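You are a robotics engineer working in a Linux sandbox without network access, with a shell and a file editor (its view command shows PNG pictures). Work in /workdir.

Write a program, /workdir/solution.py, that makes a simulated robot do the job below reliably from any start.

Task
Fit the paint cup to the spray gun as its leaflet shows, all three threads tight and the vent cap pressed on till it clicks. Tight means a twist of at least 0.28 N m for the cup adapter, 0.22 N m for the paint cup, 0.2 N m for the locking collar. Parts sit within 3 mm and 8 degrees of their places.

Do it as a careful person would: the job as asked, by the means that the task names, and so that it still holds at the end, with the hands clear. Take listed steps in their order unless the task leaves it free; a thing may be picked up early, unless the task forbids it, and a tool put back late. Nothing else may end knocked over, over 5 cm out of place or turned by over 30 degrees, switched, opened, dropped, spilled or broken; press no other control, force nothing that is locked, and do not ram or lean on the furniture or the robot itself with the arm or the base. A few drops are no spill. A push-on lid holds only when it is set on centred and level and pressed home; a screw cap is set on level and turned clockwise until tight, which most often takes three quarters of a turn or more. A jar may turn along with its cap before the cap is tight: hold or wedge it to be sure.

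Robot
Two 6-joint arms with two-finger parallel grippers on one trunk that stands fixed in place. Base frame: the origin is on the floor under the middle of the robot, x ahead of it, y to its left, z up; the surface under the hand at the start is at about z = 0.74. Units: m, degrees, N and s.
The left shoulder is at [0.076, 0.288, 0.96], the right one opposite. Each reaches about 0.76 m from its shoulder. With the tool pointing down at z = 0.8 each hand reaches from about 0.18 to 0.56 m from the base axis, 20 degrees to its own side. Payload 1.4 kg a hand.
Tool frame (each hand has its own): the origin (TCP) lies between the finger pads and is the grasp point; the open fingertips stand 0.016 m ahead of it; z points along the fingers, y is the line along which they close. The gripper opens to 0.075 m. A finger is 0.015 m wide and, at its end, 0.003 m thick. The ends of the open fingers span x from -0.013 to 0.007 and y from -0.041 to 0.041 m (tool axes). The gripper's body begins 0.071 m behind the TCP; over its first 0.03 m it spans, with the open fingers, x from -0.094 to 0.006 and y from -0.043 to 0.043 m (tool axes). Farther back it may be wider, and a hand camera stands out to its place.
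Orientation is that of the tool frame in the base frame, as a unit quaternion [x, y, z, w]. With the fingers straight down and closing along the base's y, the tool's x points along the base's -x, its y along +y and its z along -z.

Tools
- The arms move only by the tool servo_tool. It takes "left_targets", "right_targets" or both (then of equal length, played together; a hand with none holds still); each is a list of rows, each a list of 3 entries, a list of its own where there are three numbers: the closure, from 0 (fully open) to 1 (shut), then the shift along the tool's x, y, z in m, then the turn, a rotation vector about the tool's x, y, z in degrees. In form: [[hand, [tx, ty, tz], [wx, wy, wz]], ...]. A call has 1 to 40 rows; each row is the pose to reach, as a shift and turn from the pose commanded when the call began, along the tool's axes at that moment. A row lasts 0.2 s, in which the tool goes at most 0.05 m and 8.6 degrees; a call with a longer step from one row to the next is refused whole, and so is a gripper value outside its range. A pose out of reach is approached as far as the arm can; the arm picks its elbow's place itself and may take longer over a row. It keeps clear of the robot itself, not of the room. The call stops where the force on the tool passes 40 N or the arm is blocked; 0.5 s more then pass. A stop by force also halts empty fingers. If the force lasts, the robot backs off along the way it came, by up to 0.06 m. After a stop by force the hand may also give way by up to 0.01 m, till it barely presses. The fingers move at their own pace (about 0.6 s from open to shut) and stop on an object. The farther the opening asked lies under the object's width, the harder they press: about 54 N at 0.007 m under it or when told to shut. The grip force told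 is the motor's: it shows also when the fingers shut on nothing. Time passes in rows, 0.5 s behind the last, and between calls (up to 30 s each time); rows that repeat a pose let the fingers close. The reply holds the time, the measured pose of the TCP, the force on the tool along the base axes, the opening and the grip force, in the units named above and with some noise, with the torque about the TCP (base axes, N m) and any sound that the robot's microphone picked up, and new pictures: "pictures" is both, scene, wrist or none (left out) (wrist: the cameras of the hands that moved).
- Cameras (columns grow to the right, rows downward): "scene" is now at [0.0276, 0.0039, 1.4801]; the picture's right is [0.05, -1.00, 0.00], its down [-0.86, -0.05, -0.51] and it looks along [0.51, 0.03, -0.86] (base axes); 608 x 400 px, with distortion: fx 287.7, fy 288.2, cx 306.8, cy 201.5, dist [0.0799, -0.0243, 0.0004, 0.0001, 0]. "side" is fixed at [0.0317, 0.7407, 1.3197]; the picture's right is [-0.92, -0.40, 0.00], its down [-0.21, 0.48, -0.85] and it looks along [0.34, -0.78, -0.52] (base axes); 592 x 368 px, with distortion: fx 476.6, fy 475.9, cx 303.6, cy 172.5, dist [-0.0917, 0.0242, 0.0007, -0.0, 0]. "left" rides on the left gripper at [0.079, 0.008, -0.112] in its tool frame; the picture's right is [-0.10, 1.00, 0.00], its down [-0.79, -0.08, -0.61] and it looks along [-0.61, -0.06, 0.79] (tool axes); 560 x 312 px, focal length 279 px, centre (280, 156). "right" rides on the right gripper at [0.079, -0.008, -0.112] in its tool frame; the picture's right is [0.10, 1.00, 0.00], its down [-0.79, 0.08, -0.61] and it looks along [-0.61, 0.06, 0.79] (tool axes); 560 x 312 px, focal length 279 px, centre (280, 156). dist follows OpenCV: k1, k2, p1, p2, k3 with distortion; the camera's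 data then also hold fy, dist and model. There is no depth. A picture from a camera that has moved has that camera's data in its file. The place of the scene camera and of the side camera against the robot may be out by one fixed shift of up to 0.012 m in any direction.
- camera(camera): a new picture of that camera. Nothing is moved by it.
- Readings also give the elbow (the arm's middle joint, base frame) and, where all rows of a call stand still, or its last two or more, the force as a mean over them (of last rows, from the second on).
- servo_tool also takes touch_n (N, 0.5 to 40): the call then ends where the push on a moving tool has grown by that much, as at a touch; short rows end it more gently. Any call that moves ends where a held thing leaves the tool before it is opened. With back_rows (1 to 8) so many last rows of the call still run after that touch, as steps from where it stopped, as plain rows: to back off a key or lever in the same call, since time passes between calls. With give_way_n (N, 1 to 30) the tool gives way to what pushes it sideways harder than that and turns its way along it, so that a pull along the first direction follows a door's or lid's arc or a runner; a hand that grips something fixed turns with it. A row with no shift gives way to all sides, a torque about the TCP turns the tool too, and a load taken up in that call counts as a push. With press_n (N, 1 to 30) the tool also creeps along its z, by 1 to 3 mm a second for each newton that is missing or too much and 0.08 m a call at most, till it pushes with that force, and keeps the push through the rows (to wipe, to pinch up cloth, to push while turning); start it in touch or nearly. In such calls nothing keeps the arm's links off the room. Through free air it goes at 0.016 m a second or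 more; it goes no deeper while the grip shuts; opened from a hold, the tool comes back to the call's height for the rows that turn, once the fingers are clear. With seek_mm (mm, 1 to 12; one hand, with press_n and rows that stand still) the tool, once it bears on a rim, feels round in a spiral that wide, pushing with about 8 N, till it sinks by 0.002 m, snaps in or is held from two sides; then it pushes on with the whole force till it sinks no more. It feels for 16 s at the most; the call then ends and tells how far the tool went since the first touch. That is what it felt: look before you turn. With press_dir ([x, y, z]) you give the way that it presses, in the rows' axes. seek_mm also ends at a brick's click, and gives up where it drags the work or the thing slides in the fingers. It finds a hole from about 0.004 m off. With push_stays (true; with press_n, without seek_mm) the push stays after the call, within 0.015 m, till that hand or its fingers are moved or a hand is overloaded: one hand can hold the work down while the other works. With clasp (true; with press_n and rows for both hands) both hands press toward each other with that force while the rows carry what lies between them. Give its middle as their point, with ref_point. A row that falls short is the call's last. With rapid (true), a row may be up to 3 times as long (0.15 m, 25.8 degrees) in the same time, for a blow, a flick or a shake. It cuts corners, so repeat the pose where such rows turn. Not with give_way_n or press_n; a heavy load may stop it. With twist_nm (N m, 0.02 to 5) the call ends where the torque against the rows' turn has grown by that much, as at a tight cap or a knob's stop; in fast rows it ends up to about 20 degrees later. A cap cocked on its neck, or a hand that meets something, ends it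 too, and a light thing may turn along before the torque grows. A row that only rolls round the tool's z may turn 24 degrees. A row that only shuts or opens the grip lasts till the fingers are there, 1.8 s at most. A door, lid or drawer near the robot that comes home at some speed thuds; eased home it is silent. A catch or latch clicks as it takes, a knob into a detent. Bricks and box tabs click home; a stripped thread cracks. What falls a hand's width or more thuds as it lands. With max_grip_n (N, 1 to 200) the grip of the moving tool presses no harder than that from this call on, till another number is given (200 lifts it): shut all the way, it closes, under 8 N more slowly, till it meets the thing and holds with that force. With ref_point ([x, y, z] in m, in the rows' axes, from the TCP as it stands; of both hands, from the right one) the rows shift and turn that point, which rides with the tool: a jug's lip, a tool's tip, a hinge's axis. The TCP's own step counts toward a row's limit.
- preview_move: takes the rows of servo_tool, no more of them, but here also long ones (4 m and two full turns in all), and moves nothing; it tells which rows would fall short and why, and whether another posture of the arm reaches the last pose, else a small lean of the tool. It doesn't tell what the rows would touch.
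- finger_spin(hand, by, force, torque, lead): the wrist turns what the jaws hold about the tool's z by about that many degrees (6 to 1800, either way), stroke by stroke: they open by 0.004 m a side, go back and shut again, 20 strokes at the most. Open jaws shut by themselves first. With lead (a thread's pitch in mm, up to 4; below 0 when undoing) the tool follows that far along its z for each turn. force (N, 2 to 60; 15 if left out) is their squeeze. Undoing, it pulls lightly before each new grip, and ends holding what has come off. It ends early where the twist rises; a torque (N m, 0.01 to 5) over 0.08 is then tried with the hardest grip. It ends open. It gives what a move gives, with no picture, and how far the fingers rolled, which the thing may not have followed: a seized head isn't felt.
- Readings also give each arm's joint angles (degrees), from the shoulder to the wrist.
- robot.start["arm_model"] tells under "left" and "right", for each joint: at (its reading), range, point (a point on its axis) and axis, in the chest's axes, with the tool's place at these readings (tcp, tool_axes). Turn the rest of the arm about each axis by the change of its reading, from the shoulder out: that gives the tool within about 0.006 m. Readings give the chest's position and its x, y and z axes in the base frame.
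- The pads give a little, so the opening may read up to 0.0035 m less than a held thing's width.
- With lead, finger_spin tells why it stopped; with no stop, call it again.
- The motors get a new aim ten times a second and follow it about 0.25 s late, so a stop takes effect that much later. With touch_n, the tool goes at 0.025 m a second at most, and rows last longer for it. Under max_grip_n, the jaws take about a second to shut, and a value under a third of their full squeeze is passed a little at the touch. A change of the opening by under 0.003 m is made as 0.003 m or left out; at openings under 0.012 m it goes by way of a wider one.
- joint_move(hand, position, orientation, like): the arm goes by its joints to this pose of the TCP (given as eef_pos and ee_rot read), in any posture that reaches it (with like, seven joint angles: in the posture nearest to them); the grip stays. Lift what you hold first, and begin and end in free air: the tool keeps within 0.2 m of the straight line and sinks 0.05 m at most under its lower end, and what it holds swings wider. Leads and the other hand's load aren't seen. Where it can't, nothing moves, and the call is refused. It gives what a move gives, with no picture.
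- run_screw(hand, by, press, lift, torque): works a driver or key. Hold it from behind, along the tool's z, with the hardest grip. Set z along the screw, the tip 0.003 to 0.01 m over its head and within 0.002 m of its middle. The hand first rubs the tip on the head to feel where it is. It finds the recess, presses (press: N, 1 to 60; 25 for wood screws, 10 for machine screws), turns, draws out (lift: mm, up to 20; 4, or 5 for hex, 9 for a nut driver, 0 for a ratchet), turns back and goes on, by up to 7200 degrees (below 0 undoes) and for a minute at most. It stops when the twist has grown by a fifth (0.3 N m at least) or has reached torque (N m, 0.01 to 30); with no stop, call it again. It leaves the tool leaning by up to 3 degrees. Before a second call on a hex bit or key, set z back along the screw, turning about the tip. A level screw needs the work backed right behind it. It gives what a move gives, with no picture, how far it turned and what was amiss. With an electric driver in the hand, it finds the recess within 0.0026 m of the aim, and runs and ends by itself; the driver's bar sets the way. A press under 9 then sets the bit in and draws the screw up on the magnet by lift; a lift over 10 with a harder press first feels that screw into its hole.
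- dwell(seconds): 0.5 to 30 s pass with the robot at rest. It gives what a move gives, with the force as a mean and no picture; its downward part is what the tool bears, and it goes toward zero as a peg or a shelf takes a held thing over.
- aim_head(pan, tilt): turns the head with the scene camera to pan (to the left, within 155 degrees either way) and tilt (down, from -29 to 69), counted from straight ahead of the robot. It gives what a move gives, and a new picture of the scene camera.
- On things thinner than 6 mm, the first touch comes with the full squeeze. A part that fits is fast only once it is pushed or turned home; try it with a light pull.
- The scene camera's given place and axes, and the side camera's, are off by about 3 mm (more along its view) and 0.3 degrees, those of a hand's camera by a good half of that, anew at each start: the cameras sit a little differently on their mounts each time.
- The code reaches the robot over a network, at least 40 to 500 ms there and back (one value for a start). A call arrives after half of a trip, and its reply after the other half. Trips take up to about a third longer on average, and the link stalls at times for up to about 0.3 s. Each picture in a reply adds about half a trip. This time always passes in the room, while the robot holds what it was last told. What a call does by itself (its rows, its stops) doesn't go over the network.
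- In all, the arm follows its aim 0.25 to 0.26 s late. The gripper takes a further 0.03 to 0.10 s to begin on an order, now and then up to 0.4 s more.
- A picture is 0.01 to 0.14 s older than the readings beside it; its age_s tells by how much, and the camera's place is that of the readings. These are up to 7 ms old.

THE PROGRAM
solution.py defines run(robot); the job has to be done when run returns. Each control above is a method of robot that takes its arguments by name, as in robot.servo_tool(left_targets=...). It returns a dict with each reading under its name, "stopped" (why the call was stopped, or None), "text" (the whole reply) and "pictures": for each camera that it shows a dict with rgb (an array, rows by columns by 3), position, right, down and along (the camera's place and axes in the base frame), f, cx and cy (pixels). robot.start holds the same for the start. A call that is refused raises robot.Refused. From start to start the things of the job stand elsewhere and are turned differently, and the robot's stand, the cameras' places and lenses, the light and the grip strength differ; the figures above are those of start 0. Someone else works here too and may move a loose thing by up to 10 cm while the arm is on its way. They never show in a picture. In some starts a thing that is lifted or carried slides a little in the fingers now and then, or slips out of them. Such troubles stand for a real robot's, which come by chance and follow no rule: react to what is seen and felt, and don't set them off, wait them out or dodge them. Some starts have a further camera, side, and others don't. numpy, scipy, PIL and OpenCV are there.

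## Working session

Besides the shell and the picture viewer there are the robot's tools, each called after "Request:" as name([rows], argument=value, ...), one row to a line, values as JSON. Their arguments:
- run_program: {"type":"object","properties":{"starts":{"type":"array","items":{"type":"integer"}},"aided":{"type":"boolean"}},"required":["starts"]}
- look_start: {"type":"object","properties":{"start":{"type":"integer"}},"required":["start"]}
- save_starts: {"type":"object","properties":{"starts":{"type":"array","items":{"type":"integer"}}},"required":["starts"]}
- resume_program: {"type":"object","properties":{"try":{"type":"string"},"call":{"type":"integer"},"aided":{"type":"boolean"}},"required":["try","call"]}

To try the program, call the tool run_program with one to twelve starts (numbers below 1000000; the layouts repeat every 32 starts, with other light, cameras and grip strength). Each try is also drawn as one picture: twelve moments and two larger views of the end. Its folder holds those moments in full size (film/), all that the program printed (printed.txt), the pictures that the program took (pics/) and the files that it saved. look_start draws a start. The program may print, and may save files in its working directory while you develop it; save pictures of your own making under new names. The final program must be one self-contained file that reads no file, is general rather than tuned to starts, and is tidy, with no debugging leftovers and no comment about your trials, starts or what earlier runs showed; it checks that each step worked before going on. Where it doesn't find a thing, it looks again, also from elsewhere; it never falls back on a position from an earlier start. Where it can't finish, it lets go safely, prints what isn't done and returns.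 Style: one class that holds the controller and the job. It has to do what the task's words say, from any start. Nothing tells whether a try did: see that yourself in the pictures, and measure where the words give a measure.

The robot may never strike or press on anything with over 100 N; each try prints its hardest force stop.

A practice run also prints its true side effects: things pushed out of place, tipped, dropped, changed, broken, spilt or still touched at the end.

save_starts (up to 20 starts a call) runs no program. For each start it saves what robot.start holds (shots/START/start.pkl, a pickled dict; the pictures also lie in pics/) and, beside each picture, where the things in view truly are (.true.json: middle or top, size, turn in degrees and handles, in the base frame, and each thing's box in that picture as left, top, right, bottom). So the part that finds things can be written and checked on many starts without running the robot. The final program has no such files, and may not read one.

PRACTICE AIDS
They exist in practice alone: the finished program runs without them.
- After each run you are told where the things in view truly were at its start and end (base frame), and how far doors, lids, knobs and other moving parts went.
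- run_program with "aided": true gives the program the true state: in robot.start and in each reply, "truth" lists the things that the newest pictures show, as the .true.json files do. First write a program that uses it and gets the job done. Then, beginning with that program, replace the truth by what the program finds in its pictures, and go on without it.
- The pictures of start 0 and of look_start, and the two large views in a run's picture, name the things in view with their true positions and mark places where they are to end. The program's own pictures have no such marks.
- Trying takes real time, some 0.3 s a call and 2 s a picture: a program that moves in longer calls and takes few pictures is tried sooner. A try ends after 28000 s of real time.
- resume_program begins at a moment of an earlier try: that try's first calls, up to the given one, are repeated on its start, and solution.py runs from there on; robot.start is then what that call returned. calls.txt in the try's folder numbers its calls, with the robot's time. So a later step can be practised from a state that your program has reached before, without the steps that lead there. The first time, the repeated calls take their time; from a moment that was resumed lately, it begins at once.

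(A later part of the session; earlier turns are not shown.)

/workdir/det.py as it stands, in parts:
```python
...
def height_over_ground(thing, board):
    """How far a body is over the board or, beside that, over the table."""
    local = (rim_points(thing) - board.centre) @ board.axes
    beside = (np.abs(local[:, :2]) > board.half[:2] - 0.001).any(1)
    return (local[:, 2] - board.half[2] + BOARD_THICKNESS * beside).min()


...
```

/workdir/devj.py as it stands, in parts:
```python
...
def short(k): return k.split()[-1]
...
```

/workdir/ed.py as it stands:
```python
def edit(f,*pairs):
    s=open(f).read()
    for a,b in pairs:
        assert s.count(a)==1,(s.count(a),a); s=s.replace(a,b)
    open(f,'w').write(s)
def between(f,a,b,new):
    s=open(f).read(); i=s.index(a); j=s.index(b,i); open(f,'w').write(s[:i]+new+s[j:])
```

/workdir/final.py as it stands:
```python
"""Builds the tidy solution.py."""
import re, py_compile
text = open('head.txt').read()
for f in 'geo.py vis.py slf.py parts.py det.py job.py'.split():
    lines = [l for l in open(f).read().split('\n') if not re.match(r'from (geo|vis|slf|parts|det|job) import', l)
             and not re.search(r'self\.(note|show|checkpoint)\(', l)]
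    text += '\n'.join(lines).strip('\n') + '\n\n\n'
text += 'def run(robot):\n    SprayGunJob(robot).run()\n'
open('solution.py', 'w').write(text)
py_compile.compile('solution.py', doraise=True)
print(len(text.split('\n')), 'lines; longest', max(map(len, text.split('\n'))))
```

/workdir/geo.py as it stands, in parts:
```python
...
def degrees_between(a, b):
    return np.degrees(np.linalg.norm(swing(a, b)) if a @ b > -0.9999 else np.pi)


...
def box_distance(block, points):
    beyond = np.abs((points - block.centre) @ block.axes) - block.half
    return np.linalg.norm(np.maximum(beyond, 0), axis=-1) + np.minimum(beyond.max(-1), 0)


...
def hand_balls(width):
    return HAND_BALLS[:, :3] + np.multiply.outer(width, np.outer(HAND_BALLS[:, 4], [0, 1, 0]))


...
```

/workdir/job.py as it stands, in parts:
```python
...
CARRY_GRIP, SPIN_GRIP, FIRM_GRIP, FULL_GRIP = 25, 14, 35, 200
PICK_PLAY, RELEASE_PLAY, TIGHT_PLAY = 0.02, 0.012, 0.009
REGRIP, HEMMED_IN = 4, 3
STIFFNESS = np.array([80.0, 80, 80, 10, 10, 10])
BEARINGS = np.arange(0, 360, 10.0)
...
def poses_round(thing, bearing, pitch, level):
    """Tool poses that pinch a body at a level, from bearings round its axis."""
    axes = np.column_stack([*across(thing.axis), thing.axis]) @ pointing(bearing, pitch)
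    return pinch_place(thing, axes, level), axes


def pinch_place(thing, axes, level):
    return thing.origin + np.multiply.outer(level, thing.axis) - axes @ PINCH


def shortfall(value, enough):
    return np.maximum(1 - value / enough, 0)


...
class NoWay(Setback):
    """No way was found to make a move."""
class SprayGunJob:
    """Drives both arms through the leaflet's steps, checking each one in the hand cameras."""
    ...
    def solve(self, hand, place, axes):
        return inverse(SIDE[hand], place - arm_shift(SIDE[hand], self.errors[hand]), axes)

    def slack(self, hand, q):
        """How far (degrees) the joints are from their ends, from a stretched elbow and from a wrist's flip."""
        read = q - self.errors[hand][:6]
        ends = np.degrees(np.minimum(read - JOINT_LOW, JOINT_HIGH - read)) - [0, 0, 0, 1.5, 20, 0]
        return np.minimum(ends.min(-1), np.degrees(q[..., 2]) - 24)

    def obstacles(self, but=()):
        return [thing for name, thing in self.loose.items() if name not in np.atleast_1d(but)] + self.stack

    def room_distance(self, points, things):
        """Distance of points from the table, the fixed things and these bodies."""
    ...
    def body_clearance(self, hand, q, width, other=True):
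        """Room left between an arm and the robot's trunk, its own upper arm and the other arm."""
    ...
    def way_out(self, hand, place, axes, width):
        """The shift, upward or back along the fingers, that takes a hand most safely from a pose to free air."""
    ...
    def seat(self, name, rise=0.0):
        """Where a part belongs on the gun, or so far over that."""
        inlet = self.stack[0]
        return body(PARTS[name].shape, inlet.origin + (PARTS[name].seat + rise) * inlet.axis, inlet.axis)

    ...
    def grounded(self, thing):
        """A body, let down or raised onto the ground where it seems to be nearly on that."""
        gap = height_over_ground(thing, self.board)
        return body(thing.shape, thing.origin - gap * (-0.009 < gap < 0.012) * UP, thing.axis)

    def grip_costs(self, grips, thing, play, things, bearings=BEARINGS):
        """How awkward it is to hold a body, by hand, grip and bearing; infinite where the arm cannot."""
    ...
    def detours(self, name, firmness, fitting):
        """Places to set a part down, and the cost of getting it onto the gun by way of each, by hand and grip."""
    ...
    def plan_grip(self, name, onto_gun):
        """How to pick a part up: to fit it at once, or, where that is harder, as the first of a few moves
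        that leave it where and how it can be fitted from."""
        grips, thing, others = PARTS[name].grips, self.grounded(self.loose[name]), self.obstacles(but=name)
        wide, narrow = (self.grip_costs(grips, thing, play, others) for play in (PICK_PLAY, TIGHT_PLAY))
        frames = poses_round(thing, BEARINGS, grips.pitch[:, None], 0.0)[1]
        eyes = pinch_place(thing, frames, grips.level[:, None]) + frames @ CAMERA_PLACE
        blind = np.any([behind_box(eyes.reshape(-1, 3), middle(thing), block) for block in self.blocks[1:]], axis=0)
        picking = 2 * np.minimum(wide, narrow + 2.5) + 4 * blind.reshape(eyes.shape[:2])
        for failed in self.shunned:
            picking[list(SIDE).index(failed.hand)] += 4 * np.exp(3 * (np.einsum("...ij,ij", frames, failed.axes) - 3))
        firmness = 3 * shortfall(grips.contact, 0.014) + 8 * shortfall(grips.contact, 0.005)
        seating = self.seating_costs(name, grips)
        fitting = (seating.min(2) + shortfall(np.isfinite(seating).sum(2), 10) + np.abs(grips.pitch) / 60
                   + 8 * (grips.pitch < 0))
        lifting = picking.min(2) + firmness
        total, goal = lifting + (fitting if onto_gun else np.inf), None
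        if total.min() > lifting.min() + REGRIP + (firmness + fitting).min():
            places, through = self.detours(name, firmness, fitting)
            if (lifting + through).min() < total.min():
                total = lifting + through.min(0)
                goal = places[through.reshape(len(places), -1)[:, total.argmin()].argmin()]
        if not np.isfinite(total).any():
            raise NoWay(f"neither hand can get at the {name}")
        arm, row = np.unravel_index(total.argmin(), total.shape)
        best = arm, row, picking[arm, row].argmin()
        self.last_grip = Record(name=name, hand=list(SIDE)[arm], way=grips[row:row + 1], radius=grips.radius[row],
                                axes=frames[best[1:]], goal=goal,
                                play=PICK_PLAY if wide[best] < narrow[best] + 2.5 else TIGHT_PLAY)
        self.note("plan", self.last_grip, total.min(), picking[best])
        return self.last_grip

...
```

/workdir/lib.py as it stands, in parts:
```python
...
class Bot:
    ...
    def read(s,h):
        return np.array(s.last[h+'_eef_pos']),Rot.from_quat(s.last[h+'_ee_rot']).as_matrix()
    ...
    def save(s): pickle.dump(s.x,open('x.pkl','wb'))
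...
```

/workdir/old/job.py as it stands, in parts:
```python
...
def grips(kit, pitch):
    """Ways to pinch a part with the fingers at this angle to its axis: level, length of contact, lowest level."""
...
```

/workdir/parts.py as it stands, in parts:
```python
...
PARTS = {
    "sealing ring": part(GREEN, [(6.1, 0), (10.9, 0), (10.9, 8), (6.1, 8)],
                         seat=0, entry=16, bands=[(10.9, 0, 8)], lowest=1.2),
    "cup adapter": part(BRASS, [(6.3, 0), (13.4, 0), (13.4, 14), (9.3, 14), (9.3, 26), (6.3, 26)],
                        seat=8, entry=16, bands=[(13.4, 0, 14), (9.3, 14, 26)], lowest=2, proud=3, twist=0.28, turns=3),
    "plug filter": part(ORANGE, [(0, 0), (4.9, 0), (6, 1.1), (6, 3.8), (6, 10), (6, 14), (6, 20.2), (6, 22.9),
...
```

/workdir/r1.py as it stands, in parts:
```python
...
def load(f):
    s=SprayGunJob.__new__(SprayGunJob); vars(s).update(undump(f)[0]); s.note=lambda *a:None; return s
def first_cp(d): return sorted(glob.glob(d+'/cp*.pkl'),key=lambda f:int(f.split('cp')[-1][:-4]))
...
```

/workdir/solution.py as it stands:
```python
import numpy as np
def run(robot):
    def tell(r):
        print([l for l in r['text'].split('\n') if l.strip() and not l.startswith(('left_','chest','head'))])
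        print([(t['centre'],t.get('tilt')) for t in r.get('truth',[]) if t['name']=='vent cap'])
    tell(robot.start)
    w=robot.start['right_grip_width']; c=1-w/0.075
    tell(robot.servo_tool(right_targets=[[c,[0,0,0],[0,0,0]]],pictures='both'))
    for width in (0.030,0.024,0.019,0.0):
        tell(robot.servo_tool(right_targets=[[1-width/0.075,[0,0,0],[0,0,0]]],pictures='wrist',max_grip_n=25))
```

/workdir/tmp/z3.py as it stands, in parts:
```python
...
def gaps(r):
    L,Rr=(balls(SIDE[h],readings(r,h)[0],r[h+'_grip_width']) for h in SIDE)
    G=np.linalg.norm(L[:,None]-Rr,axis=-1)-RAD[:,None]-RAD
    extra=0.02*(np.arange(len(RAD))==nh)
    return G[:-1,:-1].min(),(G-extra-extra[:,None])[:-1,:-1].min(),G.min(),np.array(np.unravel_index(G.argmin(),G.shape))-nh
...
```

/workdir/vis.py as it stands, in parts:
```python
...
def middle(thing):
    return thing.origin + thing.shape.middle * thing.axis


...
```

```bash
cd /workdir && cp old/final_034.py solution.py && ls runs/035_start602/pics; head -c 900 runs/035_start602/printed.txt; python - <<'EOF'
import glob,os,re,numpy as np,cv2,json
from PIL import Image
fs=sorted(glob.glob('runs/035_start602/pics/*right.png'))
ims=[]
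for f in fs[:6]:
    im=np.array(Image.open(f).convert('RGB'))[::-1,::-1].copy(); im=(255*(im/255.)**0.75).astype(np.uint8)
    cv2.putText(im,f'{os.path.basename(f)}',(3,14),0,0.5,(255,255,0)); ims.append(im); print(f,open(f[:-3]+'json').read()[:400].replace('\n',''))
while len(ims)%3: ims.append(ims[0]*0)
Image.fromarray(np.vstack([np.hstack(ims[i:i+3]) for i in range(0,len(ims),3)])).save('tmp/m.png')
EOF
```

```text
945_right.json
945_right.png
945_scene.json
945_scene.png
946_right.json
946_right.png
947_right.json
947_right.png
948_right.json
948_right.png
949_right.json
949_right.png
['clock: 1484.0', 'right_eef_pos: [0.2133, -0.0203, 0.7738]', 'right_ee_rot: [0.329, 0.904, 0.11, -0.251]', 'right_ft_force: [0.1, -0.7, -0.3]', 'right_mean force: [-0.1, 0.02, -0.09]', 'right_torque: [-0.01, -0.01, -0.02]', 'right_grip_width: 0.04', 'right_finger_force: 0.2', 'right_joint angles: [38.5, 36.3, 0.0, 122.6, 25.9, 58.4, 77.1]', 'right_elbow: [0.198, -0.1899, 1.173]', "right joints allow a turn about the tool's z of: [40.0, -160.0]"]
[([0.209, -0.018, 0.747], 180)]
['clock: 1484.8', 'right_eef_pos: [0.2133, -0.0203, 0.7738]', 'right_ee_rot: [0.329, 0.904, 0.11, -0.251]', 'right_ft_force: [-0.1, -0.8, -0.1]', 'right_mean force: [-0.07, -0.01, 0.45]', 'right_torque: [-0.02, 0.0, -0.01]', 'right_grip_width: 0.04', 'right_finger_force: 0.1', 'right_joint angles: [38.5, 36.3, 0.0, 122.6, 25.9, 58.4, 77.1]', 'right_elbow: [0.198, -0.1899, 1.173]', "right joints allow a turn about runs/035_start602/pics/945_right.png {"position": [0.2, -0.0259, 0.9108], "right": [0.5835, 0.8079, 0.0831], "down": [0.8007, -0.5893, 0.1075], "along": [0.1358, 0.0038, -0.9907], "f": 279.4, "cx": 280.0, "cy": 156.0, "age_s": 0.02}
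runs/035_start602/pics/946_right.png {"position": [0.2, -0.0259, 0.9108], "right": [0.5818, 0.8091, 0.0829], "down": [0.8019, -0.5876, 0.1075], "along": [0.1357, 0.004, -0.9907], "f": 279.4, "cx": 280.0, "cy": 156.0, "age_s": 0.041}
runs/035_start602/pics/947_right.png {"position": [0.1987, -0.0264, 0.9102], "right": [0.5827, 0.8092, 0.0758], "down": [0.8022, -0.5876, 0.1055], "along": [0.1299, -0.0007, -0.9915], "f": 279.4, "cx": 280.0, "cy": 156.0, "age_s": 0.045}
runs/035_start602/pics/948_right.png {"position": [0.2004, -0.0256, 0.9112], "right": [0.5835, 0.8081, 0.0796], "down": [0.8011, -0.5889, 0.1065], "along": [0.1329, 0.0017, -0.9911], "f": 279.4, "cx": 280.0, "cy": 156.0, "age_s": 0.049}
runs/035_start602/pics/949_right.png {"position": [0.1995, -0.0258, 0.9108], "right": [0.5837, 0.8081, 0.0789], "down": [0.8014, -0.589, 0.1044], "along": [0.1308, 0.0023, -0.9914], "f": 279.4, "cx": 280.0, "cy": 156.0, "age_s": 0.023}
```

View /workdir/tmp/m.png

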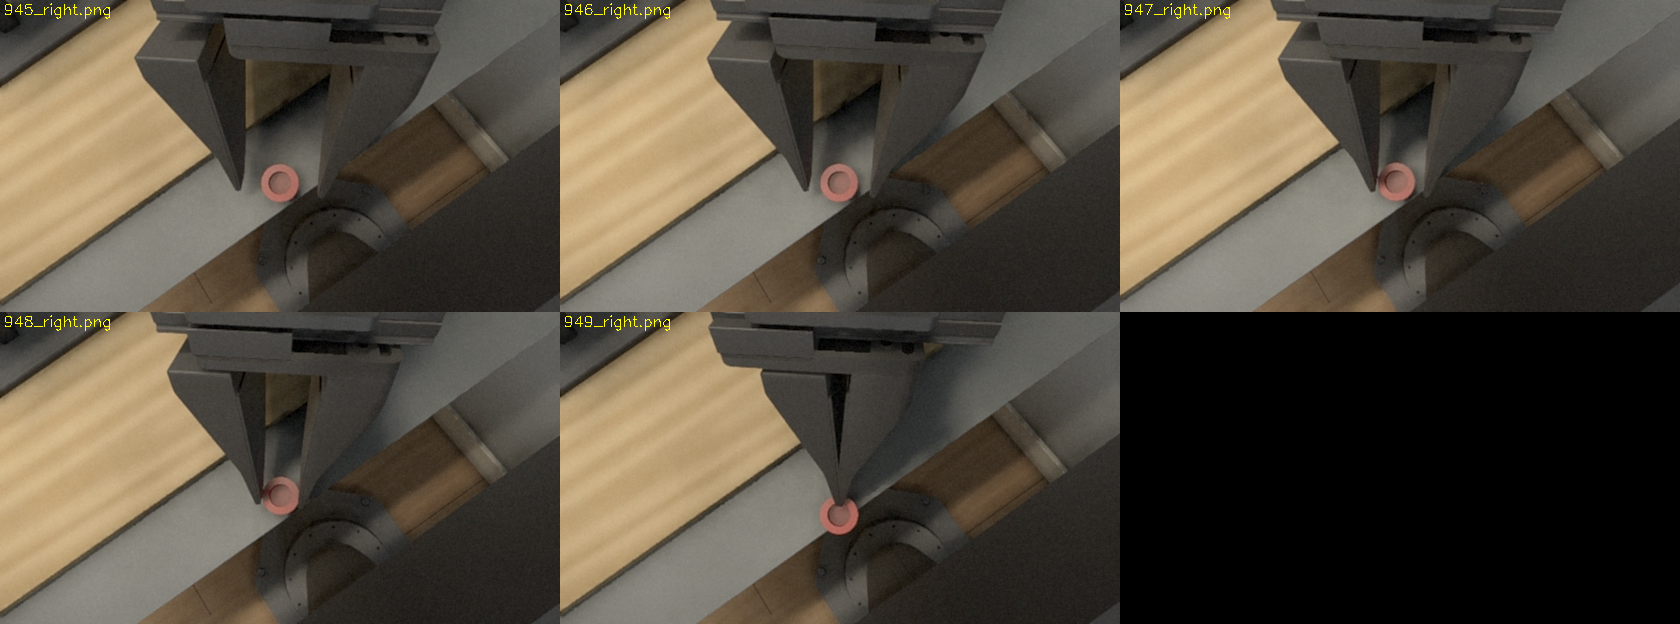

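```bash
cd /workdir && for d in runs/02[2-7]_start* runs/03[0-3]_start*; do n=${d##*start}; l=$((n%32)); if [ $l = 26 ] || [ $l = 7 ] || [ $l = 23 ]; then echo "$d layout $l: $(ls $d/cp*.pkl 2>/dev/null | wc -l)"; grep -h "plan cap\|close cap\|SETBACK.*cap" $d/log.txt | head -6 | cut -c1-170; fi; done; cat > q15.py <<'EOF'
from r1 import *
import sys
s=load(first_cp(sys.argv[1])[0]); s.shunned=[]
for name in list(PARTS)[:-1]:
    s.loose.pop(name,None); s.stack.append(s.seat(name))
name='vent cap'; t=s.loose[name]; print(middle(t),t.axis,'gap',height_over_ground(t,s.board)*1000,'table',s.table)
G=s.plan_grip(name,True); w=G.way[0]; print(G.hand,w,G.play,G.axes[:,2],G.goal and (middle(G.goal),G.goal.axis))
opening=2*G.radius+G.play
tips = pinch_place(s.grounded(t), G.axes, w.level) + hand_balls(opening) @ G.axes.T
print('sunk',(HAND_BALLS[:, 3] - np.minimum(box_distance(s.board, tips), tips[:, 2] - s.table)).max()*1000)
place=pinch_place(s.grounded(t),G.axes,w.level); print('place',place*1000,'way out',s.way_out(G.hand,place,G.axes,opening)*1000)
g=PARTS[name].grips; print(g[(np.abs(g.pitch)==150)])
EOF

```

```text
runs/022_start7 layout 7: 9
[935 1482] close cap 0.89 [  33.9 -381.8 -115.9] tilt 179 vs truth [-1.1  4.2  0.1] tilt 180 age 0
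[935 1482] plan cap right pitch -130 level 3.9 contact 12.5 cost 12.6 z [ 38.9  65.4 -64.9] GOAL [ -17.8 -272.3 -103.2] [  0. 100.   0.]
[966 1539] close cap 0.75 [ -18.9 -268.9 -105.9] tilt 90 vs truth [-0.9  4.1 -1.9] tilt 90 age 0
[966 1539] plan cap right pitch 70 level 10.6 contact 9.0 cost 2.4 z [ -0.5 -34.9 -93.7] 
[1301 2025] SETBACK the vent cap could not be fitted
runs/023_start23 layout 23: 10
[1213 1744] close cap 0.88 [-119.9 -382.9 -111.8] tilt 179 vs truth [-5.9  1.1  4.2] tilt 180 age 0
[1213 1744] plan cap right r 10 pitch -130 level 3.9 contact 12.5 play 20 cost 1.1/13.1 z [ 38.4  65.1 -65.5] GOAL [ -67.  -272.5 -102.5] [  0. 100.   0.]
[1245 1810] close cap 0.74 [ -69.4 -267.7 -102.5] tilt 90 vs truth [-3.4  1.3  1.5] tilt 90 age 0
[1245 1810] plan cap right r 10 pitch 70 level 10.6 contact 9.0 play 20 cost 0.0/2.4 z [  0.1 -34.8 -93.8] 
runs/023_start26 layout 26: 9
[844 1249] close cap 0.90 [-188.4  -67.9 -111.1] tilt 178 vs truth [-0.4  3.1  4.9] tilt 180 age 0
[844 1249] SETBACK neither hand can get at the vent cap
[850 1278] close cap 0.88 [-187.2  -68.4 -110.7] tilt 178 vs truth [0.8 2.6 5.3] tilt 180 age 0
[850 1278] SETBACK neither hand can get at the vent cap
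[856 1307] close cap 0.88 [-187.5  -68.4 -110.6] tilt 178 vs truth [0.5 2.6 5.4] tilt 180 age 0
[856 1307] SETBACK neither hand can get at the vent cap
runs/025_start231 layout 7: 10
[979 1868] close cap 0.95 [  35.1 -385.4 -114.7] tilt 179 vs truth [0.1 0.6 1.3] tilt 180 age 0
[979 1868] plan cap right r 10 pitch -130 level 3.9 contact 12.5 play 20 cost 1.2/13.2 z [ 39.   65.2 -65. ] GOAL [ -17.3 -273.4 -103.9] [  0. 100.   0.]
[1009 1948] close cap 0.72 [ -15.4 -270.2 -104. ] tilt 90 vs truth [1.6 0.8 0. ] tilt 90 age 0
[1009 1948] plan cap right r 10 pitch 70 level 10.6 contact 9.0 play 20 cost 0.0/2.4 z [ -0.1 -35.  -93.7] 
runs/025_start250 layout 26: 10
[878 1440] close cap 0.86 [-191.5  -67.9 -112.2] tilt 180 vs truth [-3.5  3.1  3.8] tilt 180 age 0
[878 1440] plan cap right r 10 pitch -130 level -3.6 contact 5.0 play 20 cost 7.3/21.0 z [-66.6  39.1 -63.5] GOAL [ -16.5 -273.5 -102.4] [  0. 100.   0.]
[915 1529] close cap 0.70 [  -3.8 -274.9 -105.6] tilt 86 vs truth [-2.8  1.1 -1.6] tilt 85 age 0
[915 1529] plan cap right r 10 pitch 65 level 10.9 contact 9.0 play 20 cost 0.0/2.2 z [  0.2 -35.1 -93.6] 
runs/027_start311 layout 23: 10
[928 1376] close cap 0.89 [-118.3 -381.1 -113.3] tilt 179 vs truth [-5.3  3.9  2.7] tilt 180 age 0
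[928 1376] plan cap right r 10 pitch -130 level 3.9 contact 12.5 play 20 cost 1.2/13.2 z [ 38.4  65.4 -65.1] GOAL [ -64.6 -273.7 -102.6] [  0. 100.   0.]
[957 1445] close cap 0.61 [ -64.7 -270.9 -103.9] tilt 94 vs truth [-2.7  2.1  0.1] tilt 90 age 0
[957 1445] plan cap right r 10 pitch 70 level 10.6 contact 9.0 play 20 cost 0.3/2.6 z [ -1.5  41.1 -91.1] 
[1254 2000] SETBACK the vent cap does not slip onto its mate
[1274 2028] close cap 0.76 [ -63.8 -273.7 -101.3] tilt 91 vs truth [-2.8  2.3  2.7] tilt 90 age 0
```

```bash
cd /workdir && export OMP_NUM_THREADS=1; time python q15.py runs/025_start250; grep -n "def finger_back" -A32 geo.py | head -70; sed -n '/\[878 /,/\[915 /p' runs/025_start250/log.txt | sed -E 's/ +/ /g' | cut -c1-200
```

```text
[ 0.2 -0.   0.8] [-0.  0. -1.] gap 3.589184344939834 table 0.7396811997325761
right (0.0099, 155, -0.0005559760357079051, 0.006, False) 0.02 [-0.3  0.3 -0.9] (array([ 0.4, -0.2,  0.8]), array([-0., -0., -1.]))
sunk -6.598213822512527
135:def finger_back(z):
136-    return np.interp(z, [-0.053, -0.038, -0.025, -0.003, 0.016], [-0.095, -0.06, -0.04, -0.02, -0.007])
137-
138-
139-def finger_thickness(z):
140-    return np.interp(z, [-0.05, -0.018, 0.0, 0.016], [0.024, 0.009, 0.005, 0.003])
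141-
142-
143-def make_hand_balls():
144-    """Balls that cover a hand: rows of x, y, z, radius in tool axes, and the share of the opening added to y."""
145-    rows = []
146-    for z in (0.0145, 0.0105, 0.006, 0.001, -0.005, -0.012, -0.02, -0.029, -0.039, -0.05):
147-        radius = finger_thickness(z) / 2
148-        front, back = (0.005 if z > 0.012 else 0.007) - radius, finger_back(z) + radius
149-        for x in np.linspace(back, front, 2 + int((front - back) / (2.6 * radius))):
150-            rows += [(x, side * radius, z, radius, side / 2) for side in (-1, 1)]
151-    for x in np.linspace(-0.088, -0.004, 5):
152-        rows += [(x, y, -0.074, 0.015, 0) for y in np.linspace(-0.049, 0.049, 5)]
153-    rows += [(x, 0, -0.12, 0.009, 0) for x in (0.0, 0.02, 0.04, 0.06)] + [(0.082, 0, -0.118, 0.024, 0)]
154-    rows += [(-0.044, 0, z, 0.035, 0) for z in (-0.105, -0.135, -0.166)]
155-    return np.array(rows)
156-
157-
158-HAND_BALLS = make_hand_balls()
159-LINK_SHARES = np.array([[0, 0, 0, 1, 1, 0], [0, 0, 0, 1, 0, 0], [0, 0, 1, 4, 0, 0], [0, 0, 2, 3, 0, 0],
160-                        [0, 0, 3, 2, 0, 0], [0, 0, 4, 1, 0, 0], [0, 0, 1, 0, 0, 0], [0, 0, 0, 1, 7, 0]], float)
161-BALL_RADII = np.r_[HAND_BALLS[:, 3], np.full(len(LINK_SHARES), 0.045)]
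162-FINGERTIPS = np.r_[HAND_BALLS[:, 2] > 0, np.zeros(len(LINK_SHARES), bool)]
163-
164-
165-def hand_balls(width):
166-    return HAND_BALLS[:, :3] + np.multiply.outer(width, np.outer(HAND_BALLS[:, 4], [0, 1, 0]))
167-
[878 1440] close cap 0.86 [-191.5 -67.9 -112.2] tilt 180 vs truth [-3.5 3.1 3.8] tilt 180 age 0
[878 1440] plan cap right r 10 pitch -130 level -3.6 contact 5.0 play 20 cost 7.3/21.0 z [-66.6 39.1 -63.5] GOAL [ -16.5 -273.5 -102.4] [ 0. 100. 0.]
[882 1479] sight 0.60 sup 0.70 moved [ 0.9 -2.9 -1.3] own [-132.9 61. -56. ]
[887 1485] shut part tcp [212.9 -21.3 764.3] lag [ 7.9 0.1 -8.7] F [0.6, 0.0, -0.3] T [0.02, -0.01, 0.02] w 0.0176 20.5
[890 1489] grip own 0.57 0 2.3 vs truth [ 0.8 -1.4 3.2] tilt 178 age 0
[894 1500] grip own 0.60 8 5.2 vs truth [-3.3 -2.3 -3.6] tilt 89 age 0
[896 1503] sink 2.0 part [ -15.9 -281.3 -207.9] tcp [ 381.7 -236.9 782. ] lag [ 8.9 1. -1.3] F [-0.2, -0.1, -0.1] T [0.02, 0.01, -0.05] w 0.0176 20.6
[897 1504] sink 1.7 part [ -15.4 -281.5 -212.1] tcp [ 382.2 -237.1 777.7] lag [ 9.3 0.8 -1.5] F [-0.4, 0.4, 0.2] T [0.02, 0.01, 0.03] w 0.0176 20.6
[898 1505] sink 1.6 part [ -15.6 -281.6 -215.2] tcp [ 382. -237.1 774.6] lag [ 9.1 0.8 -1.6] F [0.9, -0.5, 1.2] T [0.01, 0.02, -0.02] w 0.0176 20.5
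[899 1506] sink 1.4 part [ -16.3 -281.3 -218.5] tcp [ 381.4 -236.9 771.3] lag [ 8.6 1. -1.9] F [-0.7, -1.3, 0.6] T [0.02, 0.02, 0.0] w 0.0176 21.0
[900 1507] sink 0.1 part [ -15.7 -280.8 -222.7] tcp [ 381.9 -236.4 767.1] lag [ 9.1 1.6 -3.1] F [0.0, -0.1, 0.4] T [0.04, 0.02, 0.04] w 0.0176 20.7
[901 1508] sink 2.6 part [ -15.8 -281.7 -223.2] tcp [ 381.9 -237.3 766.6] lag [ 9.1 0.7 -0.6] F [-0.7, -0.5, 2.0] T [-0.01, 0.02, 0.0] w 0.0176 21.1
[902 1509] sink 5.3 part [ -15.5 -280.8 -223.5] tcp [ 382.1 -236.4 766.3] lag [9.2 1.6 2.1] F [-1.7, -0.6, 2.8] T [0.03, 0.04, 0.01] w 0.0176 20.7
[903 1510] sink 8.0 part [ -15.4 -280.5 -223.8] tcp [ 382.2 -236.2 765.9] lag [9.3 1.8 4.7] F [-0.3, -0.2, 2.7] T [0.05, 0.03, -0.02] w 0.0176 20.6
[904 1511] sink 10.6 part [ -14.9 -280. -224.2] tcp [ 382.7 -235.9 765.3] lag [9.8 2. 7.2] F [-1.7, -1.5, 4.6] T [0.03, 0.05, -0.01] w 0.0176 20.9
[915 1529] close cap 0.70 [ -3.8 -274.9 -105.6] tilt 86 vs truth [-2.8 1.1 -1.6] tilt 85 age 0Traceback (most recent call last):
  File "/workdir/q15.py", line 11, in <module>
    place=pinch_place(s.grounded(t),G.axes,w.level); print('place',place*1000,'way out',s.way_out(G.hand,place,G.axes,opening)*1000)
                                                                                        ~~~~~~~~~^^^^^^^^^^^^^^^^^^^^^^^^^^^^^
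  File "/workdir/job.py", line 344, in way_out
    room = self.clearance(hand, q, width)
  File "/workdir/job.py", line 174, in clearance
    return np.minimum(nearest, self.body_clearance(hand, q, width) + 0.01)
                               ~~~~~~~~~~~~~~~~~~~^^^^^^^^^^^^^^^^
  File "/workdir/job.py", line 159, in body_clearance
    far = arm_balls(SIDE[OTHER[hand]], readings(self.reply, OTHER[hand])[0], self.width(OTHER[hand]))
                                                ^^^^^^^^^^
AttributeError: 'SprayGunJob' object has no attribute 'reply'

real	0m37.286s
user	0m36.300s
sys	0m0.790s
```

```bash
cd /workdir && export OMP_NUM_THREADS=1; cat > q15.py <<'EOF'
from r1 import *
import sys
s=load(first_cp(sys.argv[1])[0]); s.shunned=[]
for name in list(PARTS)[:-1]:
    s.loose.pop(name,None); s.stack.append(s.seat(name))
name='vent cap'; t=s.grounded(s.loose[name]); g=PARTS[name].grips; others=s.obstacles(but=name)
c=s.grip_costs(g,t,PICK_PLAY,others)
for a,hand in enumerate(SIDE):
  for i in np.argsort(c[a].min(1)):
    if not np.isfinite(c[a,i].min()) or g.contact[i]<0.0055: continue
    b=c[a,i].argmin(); p,ax=poses_round(t,BEARINGS[b],g.pitch[i],g.level[i]); q=s.solve(hand,p,ax)
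    balls=s.balls(hand,q,0.04); gaps=s.room_distance(balls,others)-BALL_RADII
    print(hand,g.pitch[i],'level %.1f contact %.1f cost %.2f bearing %d'%(g.level[i]*1000,g.contact[i]*1000,c[a,i,b],BEARINGS[b]),'slack %.1f tips %.1f rest %.1f (ball %d) own %.1f'%(s.slack(hand,q),gaps[FINGERTIPS].min()*1000,gaps[~FINGERTIPS].min()*1000,np.where(FINGERTIPS,1,gaps).argmin(),s.body_clearance(hand,q,0.04,False)*1000))
print(len(HAND_BALLS))
EOF
python q15.py runs/025_start250 | head -50
```

```text
left 150 level -0.3 contact 6.5 cost 3.19 bearing 40 slack 9.2 tips 6.1 rest 7.4 (ball 76) own 2.7
left 150 level 1.2 contact 8.0 cost 3.46 bearing 40 slack 9.3 tips 4.6 rest 5.9 (ball 76) own 2.3
left 150 level 2.7 contact 9.5 cost 5.12 bearing 50 slack 6.5 tips 3.1 rest 4.4 (ball 77) own 3.3
left 150 level 4.2 contact 11.0 cost 7.13 bearing 50 slack 6.7 tips 1.6 rest 2.9 (ball 77) own 3.0
left 150 level 5.7 contact 12.5 cost 10.27 bearing 50 slack 6.8 tips 0.1 rest 1.4 (ball 77) own 2.8
right 155 level -0.6 contact 6.0 cost 0.90 bearing 50 slack 26.5 tips 6.6 rest 9.8 (ball 37) own 10.7
right 150 level -0.3 contact 6.5 cost 1.01 bearing 50 slack 29.1 tips 6.1 rest 7.4 (ball 77) own 16.3
right 150 level 1.2 contact 8.0 cost 1.21 bearing 50 slack 29.1 tips 4.6 rest 5.9 (ball 77) own 16.3
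right 155 level 0.9 contact 7.5 cost 1.22 bearing 50 slack 26.5 tips 5.1 rest 8.5 (ball 37) own 9.9
right 155 level 2.4 contact 9.0 cost 1.53 bearing 50 slack 26.5 tips 3.6 rest 7.2 (ball 37) own 9.1
right 155 level 3.9 contact 10.5 cost 1.82 bearing 50 slack 26.5 tips 2.1 rest 6.0 (ball 37) own 8.3
right 150 level 2.7 contact 9.5 cost 2.00 bearing 50 slack 29.1 tips 3.1 rest 4.4 (ball 77) own 16.3
right 155 level 5.4 contact 12.0 cost 3.57 bearing 50 slack 26.5 tips 0.6 rest 4.9 (ball 37) own 7.6
right 150 level 4.2 contact 11.0 cost 4.05 bearing 50 slack 29.1 tips 1.6 rest 2.9 (ball 77) own 16.3
right 155 level 6.9 contact 12.5 cost 6.27 bearing 50 slack 26.5 tips -0.9 rest 3.9 (ball 37) own 6.9
right 150 level 5.7 contact 12.5 cost 7.24 bearing 40 slack 37.3 tips 0.1 rest 1.4 (ball 76) own 15.0
right -130 level -2.1 contact 6.5 cost 7.86 bearing 210 slack 3.0 tips 8.2 rest 1.2 (ball 113) own 8.5
right 155 level 8.4 contact 12.5 cost 9.31 bearing 50 slack 26.5 tips -2.4 rest 2.7 (ball 45) own 6.3
117
```

```bash
cd /workdir && export OMP_NUM_THREADS=1; python - <<'EOF'
from ed import *
edit('job.py',
('''        picking = 2 * np.minimum(wide, narrow + 2.5) + 4 * blind.reshape(eyes.shape[:2])
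''','''        picking = np.minimum(wide, narrow + 2.5) + 2 * blind.reshape(eyes.shape[:2])
'''),
('''] += 4 * np.exp(3 *''','''] += 2 * np.exp(3 *'''),
('''        lifting = picking.min(2) + firmness
''','''        lifting = 2 * (picking.min(2) + firmness) + 3 * shortfall(grips.contact, 0.009)
'''))
EOF
cp old/job_034.py job034.py
cat > q16.py <<'EOF'
from r1 import *
import job034, types
seen={}
for d in sorted(glob.glob('runs/02[3567]_start*')+glob.glob('runs/03[0-3]_start*'))[::-1]:
    if first_cp(d) and '031_' not in d: seen.setdefault(int(d.split('start')[1])%32,d)
order=sorted(seen,key=lambda l:l not in (26,28,7,23,21,9,2,5))
for lay in order[int(sys.argv[1])::2]:
    s=load(first_cp(seen[lay])[0]); s.shunned=[]; cache={}; raw=s.grip_costs
    def cached(grips,thing,play,things,bearings=BEARINGS):
        k=(grips.tobytes(),thing.origin.tobytes(),thing.axis.tobytes(),play,len(things),len(bearings))
        if k not in cache: cache[k]=raw(grips,thing,play,things,bearings)
        return cache[k]
    s.grip_costs=cached; same=0
    for name in PARTS:
        if name in s.loose:
            res=[]
            for f in (job034.SprayGunJob.plan_grip,SprayGunJob.plan_grip):
                got=[]; s.note=lambda w,G,c,pc: got.append(pc)
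                try:
                    G=f(s,name,True); res.append((f"{G.hand[0]} r{G.radius*1000:.0f} p{G.way[0].pitch:.0f} c{G.way[0].contact*1000:.1f} play{G.play*1000:.0f}"+(' GOAL%.0f'%G.goal.axis[2] if G.goal else ''),got[0]/(2 if not res else 1)))
                except Exception as e: res.append((type(e).__name__,0))
            if res[0][0]!=res[1][0]: print(lay,short(name),'tilt %.0f'%degrees_between(s.loose[name].axis,UP),' -> '.join('%s pick %.1f'%r for r in res),flush=True)
            del s.loose[name]
        s.stack.append(s.seat(name))
    print('done',lay,flush=True)
EOF
(timeout 400 python q16.py 0 > tmp/a0.txt 2>&1 & timeout 400 python q16.py 1 > tmp/a1.txt 2>&1; wait); grep -hv done tmp/a0.txt tmp/a1.txt | sort -k2,2 -k1,1n; grep -h done tmp/a?.txt | wc -l
```

```text
7 adapter tilt 1 l r13 p0 c10.0 play20 pick 0.2 -> l r13 p0 c11.5 play20 pick 0.4
9 adapter tilt 0 l r13 p10 c10.5 play20 pick 0.0 -> l r13 p0 c11.5 play20 pick 0.2
26 adapter tilt 1 l r13 p5 c11.0 play20 pick 0.0 -> l r13 p0 c11.5 play20 pick 0.1
28 adapter tilt 0 l r13 p20 c10.0 play20 pick 0.0 -> l r13 p45 c11.0 play20 pick 0.0
5 cap tilt 3 l r10 p30 c8.0 play20 pick 0.0 -> l r10 p45 c9.0 play20 pick 0.1
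6 cap tilt 2 r r10 p25 c8.0 play20 pick 0.0 -> r r10 p45 c9.0 play20 pick 0.0
7 cap tilt 178 r r10 p-130 c5.0 play20 GOAL0 pick 0.5 -> r r10 p-130 c11.0 play20 GOAL0 pick 1.3
10 cap tilt 2 l r10 p50 c8.0 play20 pick 0.4 -> l r10 p50 c9.5 play20 pick 0.6
21 cap tilt 51 r r10 p-25 c7.0 play20 GOAL1 pick 0.4 -> r r10 p-40 c9.0 play20 GOAL1 pick 0.3
23 cap tilt 178 r r10 p-130 c5.0 play20 GOAL0 pick 0.3 -> r r10 p-130 c11.0 play20 GOAL0 pick 1.0
26 cap tilt 180 r r10 p155 c6.0 play20 GOAL-1 pick 0.9 -> r r10 p155 c9.0 play20 GOAL-1 pick 1.5
10 collar tilt 2 r r29 p60 c7.5 play20 pick 1.8 -> l r29 p-35 c15.0 play20 GOAL1 pick 0.7
2 filter tilt 2 l r6 p20 c8.0 play20 pick 0.0 -> l r6 p50 c9.5 play20 pick 0.1
3 filter tilt 0 l r6 p15 c8.5 play20 pick 0.0 -> l r6 p50 c9.5 play20 pick 0.0
5 filter tilt 48 l r6 p25 c8.0 play20 pick 1.1 -> l r6 p40 c8.5 play20 pick 1.1
6 filter tilt 1 l r6 p15 c8.5 play20 pick 0.0 -> l r6 p0 c10.0 play20 pick 0.0
28 filter tilt 1 l r6 p25 c8.0 play20 pick 0.0 -> l r6 p50 c9.5 play20 pick 0.0
1 liner tilt 1 l r26 p20 c8.0 play20 pick 0.0 -> l r26 p50 c9.5 play20 pick 0.0
5 liner tilt 16 l r26 p30 c8.0 play20 pick 0.0 -> l r26 p50 c9.5 play20 pick 0.0
6 liner tilt 1 l r26 p25 c8.0 play20 pick 0.0 -> l r26 p50 c9.5 play20 pick 0.0
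7 liner tilt 0 l r26 p15 c8.5 play20 pick 0.0 -> l r26 p50 c9.5 play20 pick 0.0
9 liner tilt 0 l r26 p25 c8.0 play20 pick 0.0 -> l r26 p50 c9.5 play20 pick 0.0
10 liner tilt 16 l r26 p20 c8.0 play20 pick 0.0 -> l r26 p50 c9.5 play20 pick 0.0
22 liner tilt 1 l r26 p20 c8.0 play20 pick 0.0 -> r r26 p50 c9.5 play20 pick 0.0
23 liner tilt 1 l r26 p25 c8.0 play20 pick 0.0 -> l r26 p50 c9.5 play20 pick 0.0
26 liner tilt 16 l r26 p30 c8.0 play20 pick 0.0 -> l r26 p50 c9.5 play20 pick 0.0
3 ring tilt 29 l r11 p-50 c5.5 play20 pick 0.9 -> l r11 p-50 c7.0 play20 pick 1.0
4 ring tilt 2 l r11 p15 c5.0 play20 pick 0.0 -> l r11 p10 c5.5 play20 pick 0.0
5 ring tilt 1 l r11 p35 c5.0 play20 pick 0.0 -> l r11 p50 c6.5 play20 pick 0.2
7 ring tilt 2 l r11 p0 c5.0 play20 pick 0.0 -> l r11 p5 c6.0 play20 pick 0.2
10 ring tilt 1 l r11 p0 c5.0 play20 pick 0.0 -> r r11 p50 c6.5 play20 pick 0.2
21 ring tilt 2 l r11 p35 c5.0 play20 pick 0.0 -> r r11 p50 c6.5 play20 pick 0.1
23 ring tilt 2 r r11 p35 c5.0 play20 pick 0.1 -> r r11 p45 c5.5 play20 pick 0.0
7 strainer tilt 0 r r26 p20 c7.0 play20 pick 0.0 -> r r26 p50 c8.5 play20 pick 0.0
10 strainer tilt 2 l r26 p20 c7.0 play20 pick 0.0 -> l r26 p50 c8.5 play20 pick 0.0
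22 strainer tilt 0 l r26 p20 c7.0 play20 pick 0.0 -> l r26 p50 c8.5 play20 pick 0.0
26 strainer tilt 1 l r26 p15 c7.0 play20 pick 0.0 -> l r26 p50 c8.5 play20 pick 0.1
28 strainer tilt 1 r r26 p45 c7.5 play20 pick 0.3 -> r r26 p50 c8.5 play20 pick 0.4
12
```

```bash
cd /workdir && export OMP_NUM_THREADS=1; cp old/job_034.py job.py; python - <<'EOF'
from ed import *
edit('job.py',
('''        total, goal = lifting + (fitting if onto_gun else np.inf), None
        if total.min() > lifting.min() + REGRIP + (firmness + fitting).min():
            places, through = self.detours(name, firmness, fitting)
            if (lifting + through).min() < total.min():
                total = lifting + through.min(0)
                goal = places[through.reshape(len(places), -1)[:, total.argmin()].argmin()]
        if not np.isfinite(total).any():
            raise NoWay(f"neither hand can get at the {name}")
        arm, row = np.unravel_index(total.argmin(), total.shape)
        best = arm, row, picking[arm, row].argmin()
        self.last_grip = Record(name=name, hand=list(SIDE)[arm], way=grips[row:row + 1], radius=grips.radius[row],
                                axes=frames[best[1:]], goal=goal,
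''','''        goals, onward = [None], fitting[None] + (0 if onto_gun else np.inf)
        if (lifting + onward).min() > lifting.min() + REGRIP + (firmness + fitting).min():
            goals, onward = min((goals, onward), self.detours(name, firmness, fitting),
                                key=lambda way: (lifting + way[1]).min())
        total = lifting + onward.min(0)
        if not np.isfinite(total).any():
            raise NoWay(f"neither hand can get at the {name}")
        arm, row = np.unravel_index(total.argmin(), total.shape)
        other_depths = (grips.pitch == grips.pitch[row]) & (grips.radius == grips.radius[row])
        row = np.where(other_depths, total[arm] + 5 * shortfall(grips.contact, SAFE_BITE), np.inf).argmin()
        best = arm, row, picking[arm, row].argmin()
        self.last_grip = Record(name=name, hand=list(SIDE)[arm], way=grips[row:row + 1], radius=grips.radius[row],
                                axes=frames[best[1:]], goal=goals[onward[:, arm, row].argmin()],
'''),
('''PICK_PLAY, RELEASE_PLAY, TIGHT_PLAY = 0.02, 0.012, 0.009
''','''PICK_PLAY, RELEASE_PLAY, TIGHT_PLAY, SAFE_BITE = 0.02, 0.012, 0.009, 0.01
'''))
EOF
sed -i 's#got\[0\]/(2 if not res else 1)#got[0]/2#' q16.py
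(timeout 330 python q16.py 0 > tmp/a0.txt 2>&1 & timeout 330 python q16.py 1 > tmp/a1.txt 2>&1; wait); grep -hv done tmp/a0.txt tmp/a1.txt | sort -k2,2 -k1,1n; grep -h done tmp/a?.txt | tr '\n' ' '
```

```text
7 cap tilt 178 r r10 p-130 c5.0 play20 GOAL0 pick 0.5 -> r r10 p-130 c11.0 play20 GOAL0 pick 1.3
23 cap tilt 178 r r10 p-130 c5.0 play20 GOAL0 pick 0.3 -> r r10 p-130 c11.0 play20 GOAL0 pick 1.0
26 cap tilt 180 r r10 p155 c6.0 play20 GOAL-1 pick 0.9 -> r r10 p155 c10.5 play20 GOAL-1 pick 1.8
done 28 done 9 done 23 done 7 done 21 done 5 done 26 done 2 done 6 done 1 
```

```bash
cd /workdir && python final.py && python unused.py solution.py; cp solution.py old/final_036.py; cp job.py old/job_036.py; diff old/final_034.py solution.py; grep -n "open(\|pickle\|truth\|note(\|show(" solution.py
```

```text
2026 lines; longest 120
global unused run
long lines []
916c916
< PICK_PLAY, RELEASE_PLAY, TIGHT_PLAY = 0.02, 0.012, 0.009
---
> PICK_PLAY, RELEASE_PLAY, TIGHT_PLAY, SAFE_BITE = 0.02, 0.012, 0.009, 0.01
1498,1503c1498,1502
<         total, goal = lifting + (fitting if onto_gun else np.inf), None
<         if total.min() > lifting.min() + REGRIP + (firmness + fitting).min():
<             places, through = self.detours(name, firmness, fitting)
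<             if (lifting + through).min() < total.min():
<                 total = lifting + through.min(0)
<                 goal = places[through.reshape(len(places), -1)[:, total.argmin()].argmin()]
---
>         goals, onward = [None], fitting[None] + (0 if onto_gun else np.inf)
>         if (lifting + onward).min() > lifting.min() + REGRIP + (firmness + fitting).min():
>             goals, onward = min((goals, onward), self.detours(name, firmness, fitting),
>                                 key=lambda way: (lifting + way[1]).min())
>         total = lifting + onward.min(0)
1506a1506,1507
>         other_depths = (grips.pitch == grips.pitch[row]) & (grips.radius == grips.radius[row])
>         row = np.where(other_depths, total[arm] + 5 * shortfall(grips.contact, SAFE_BITE), np.inf).argmin()
1509c1510
<                                 axes=frames[best[1:]], goal=goal,
---
>                                 axes=frames[best[1:]], goal=goals[onward[:, arm, row].argmin()],
```

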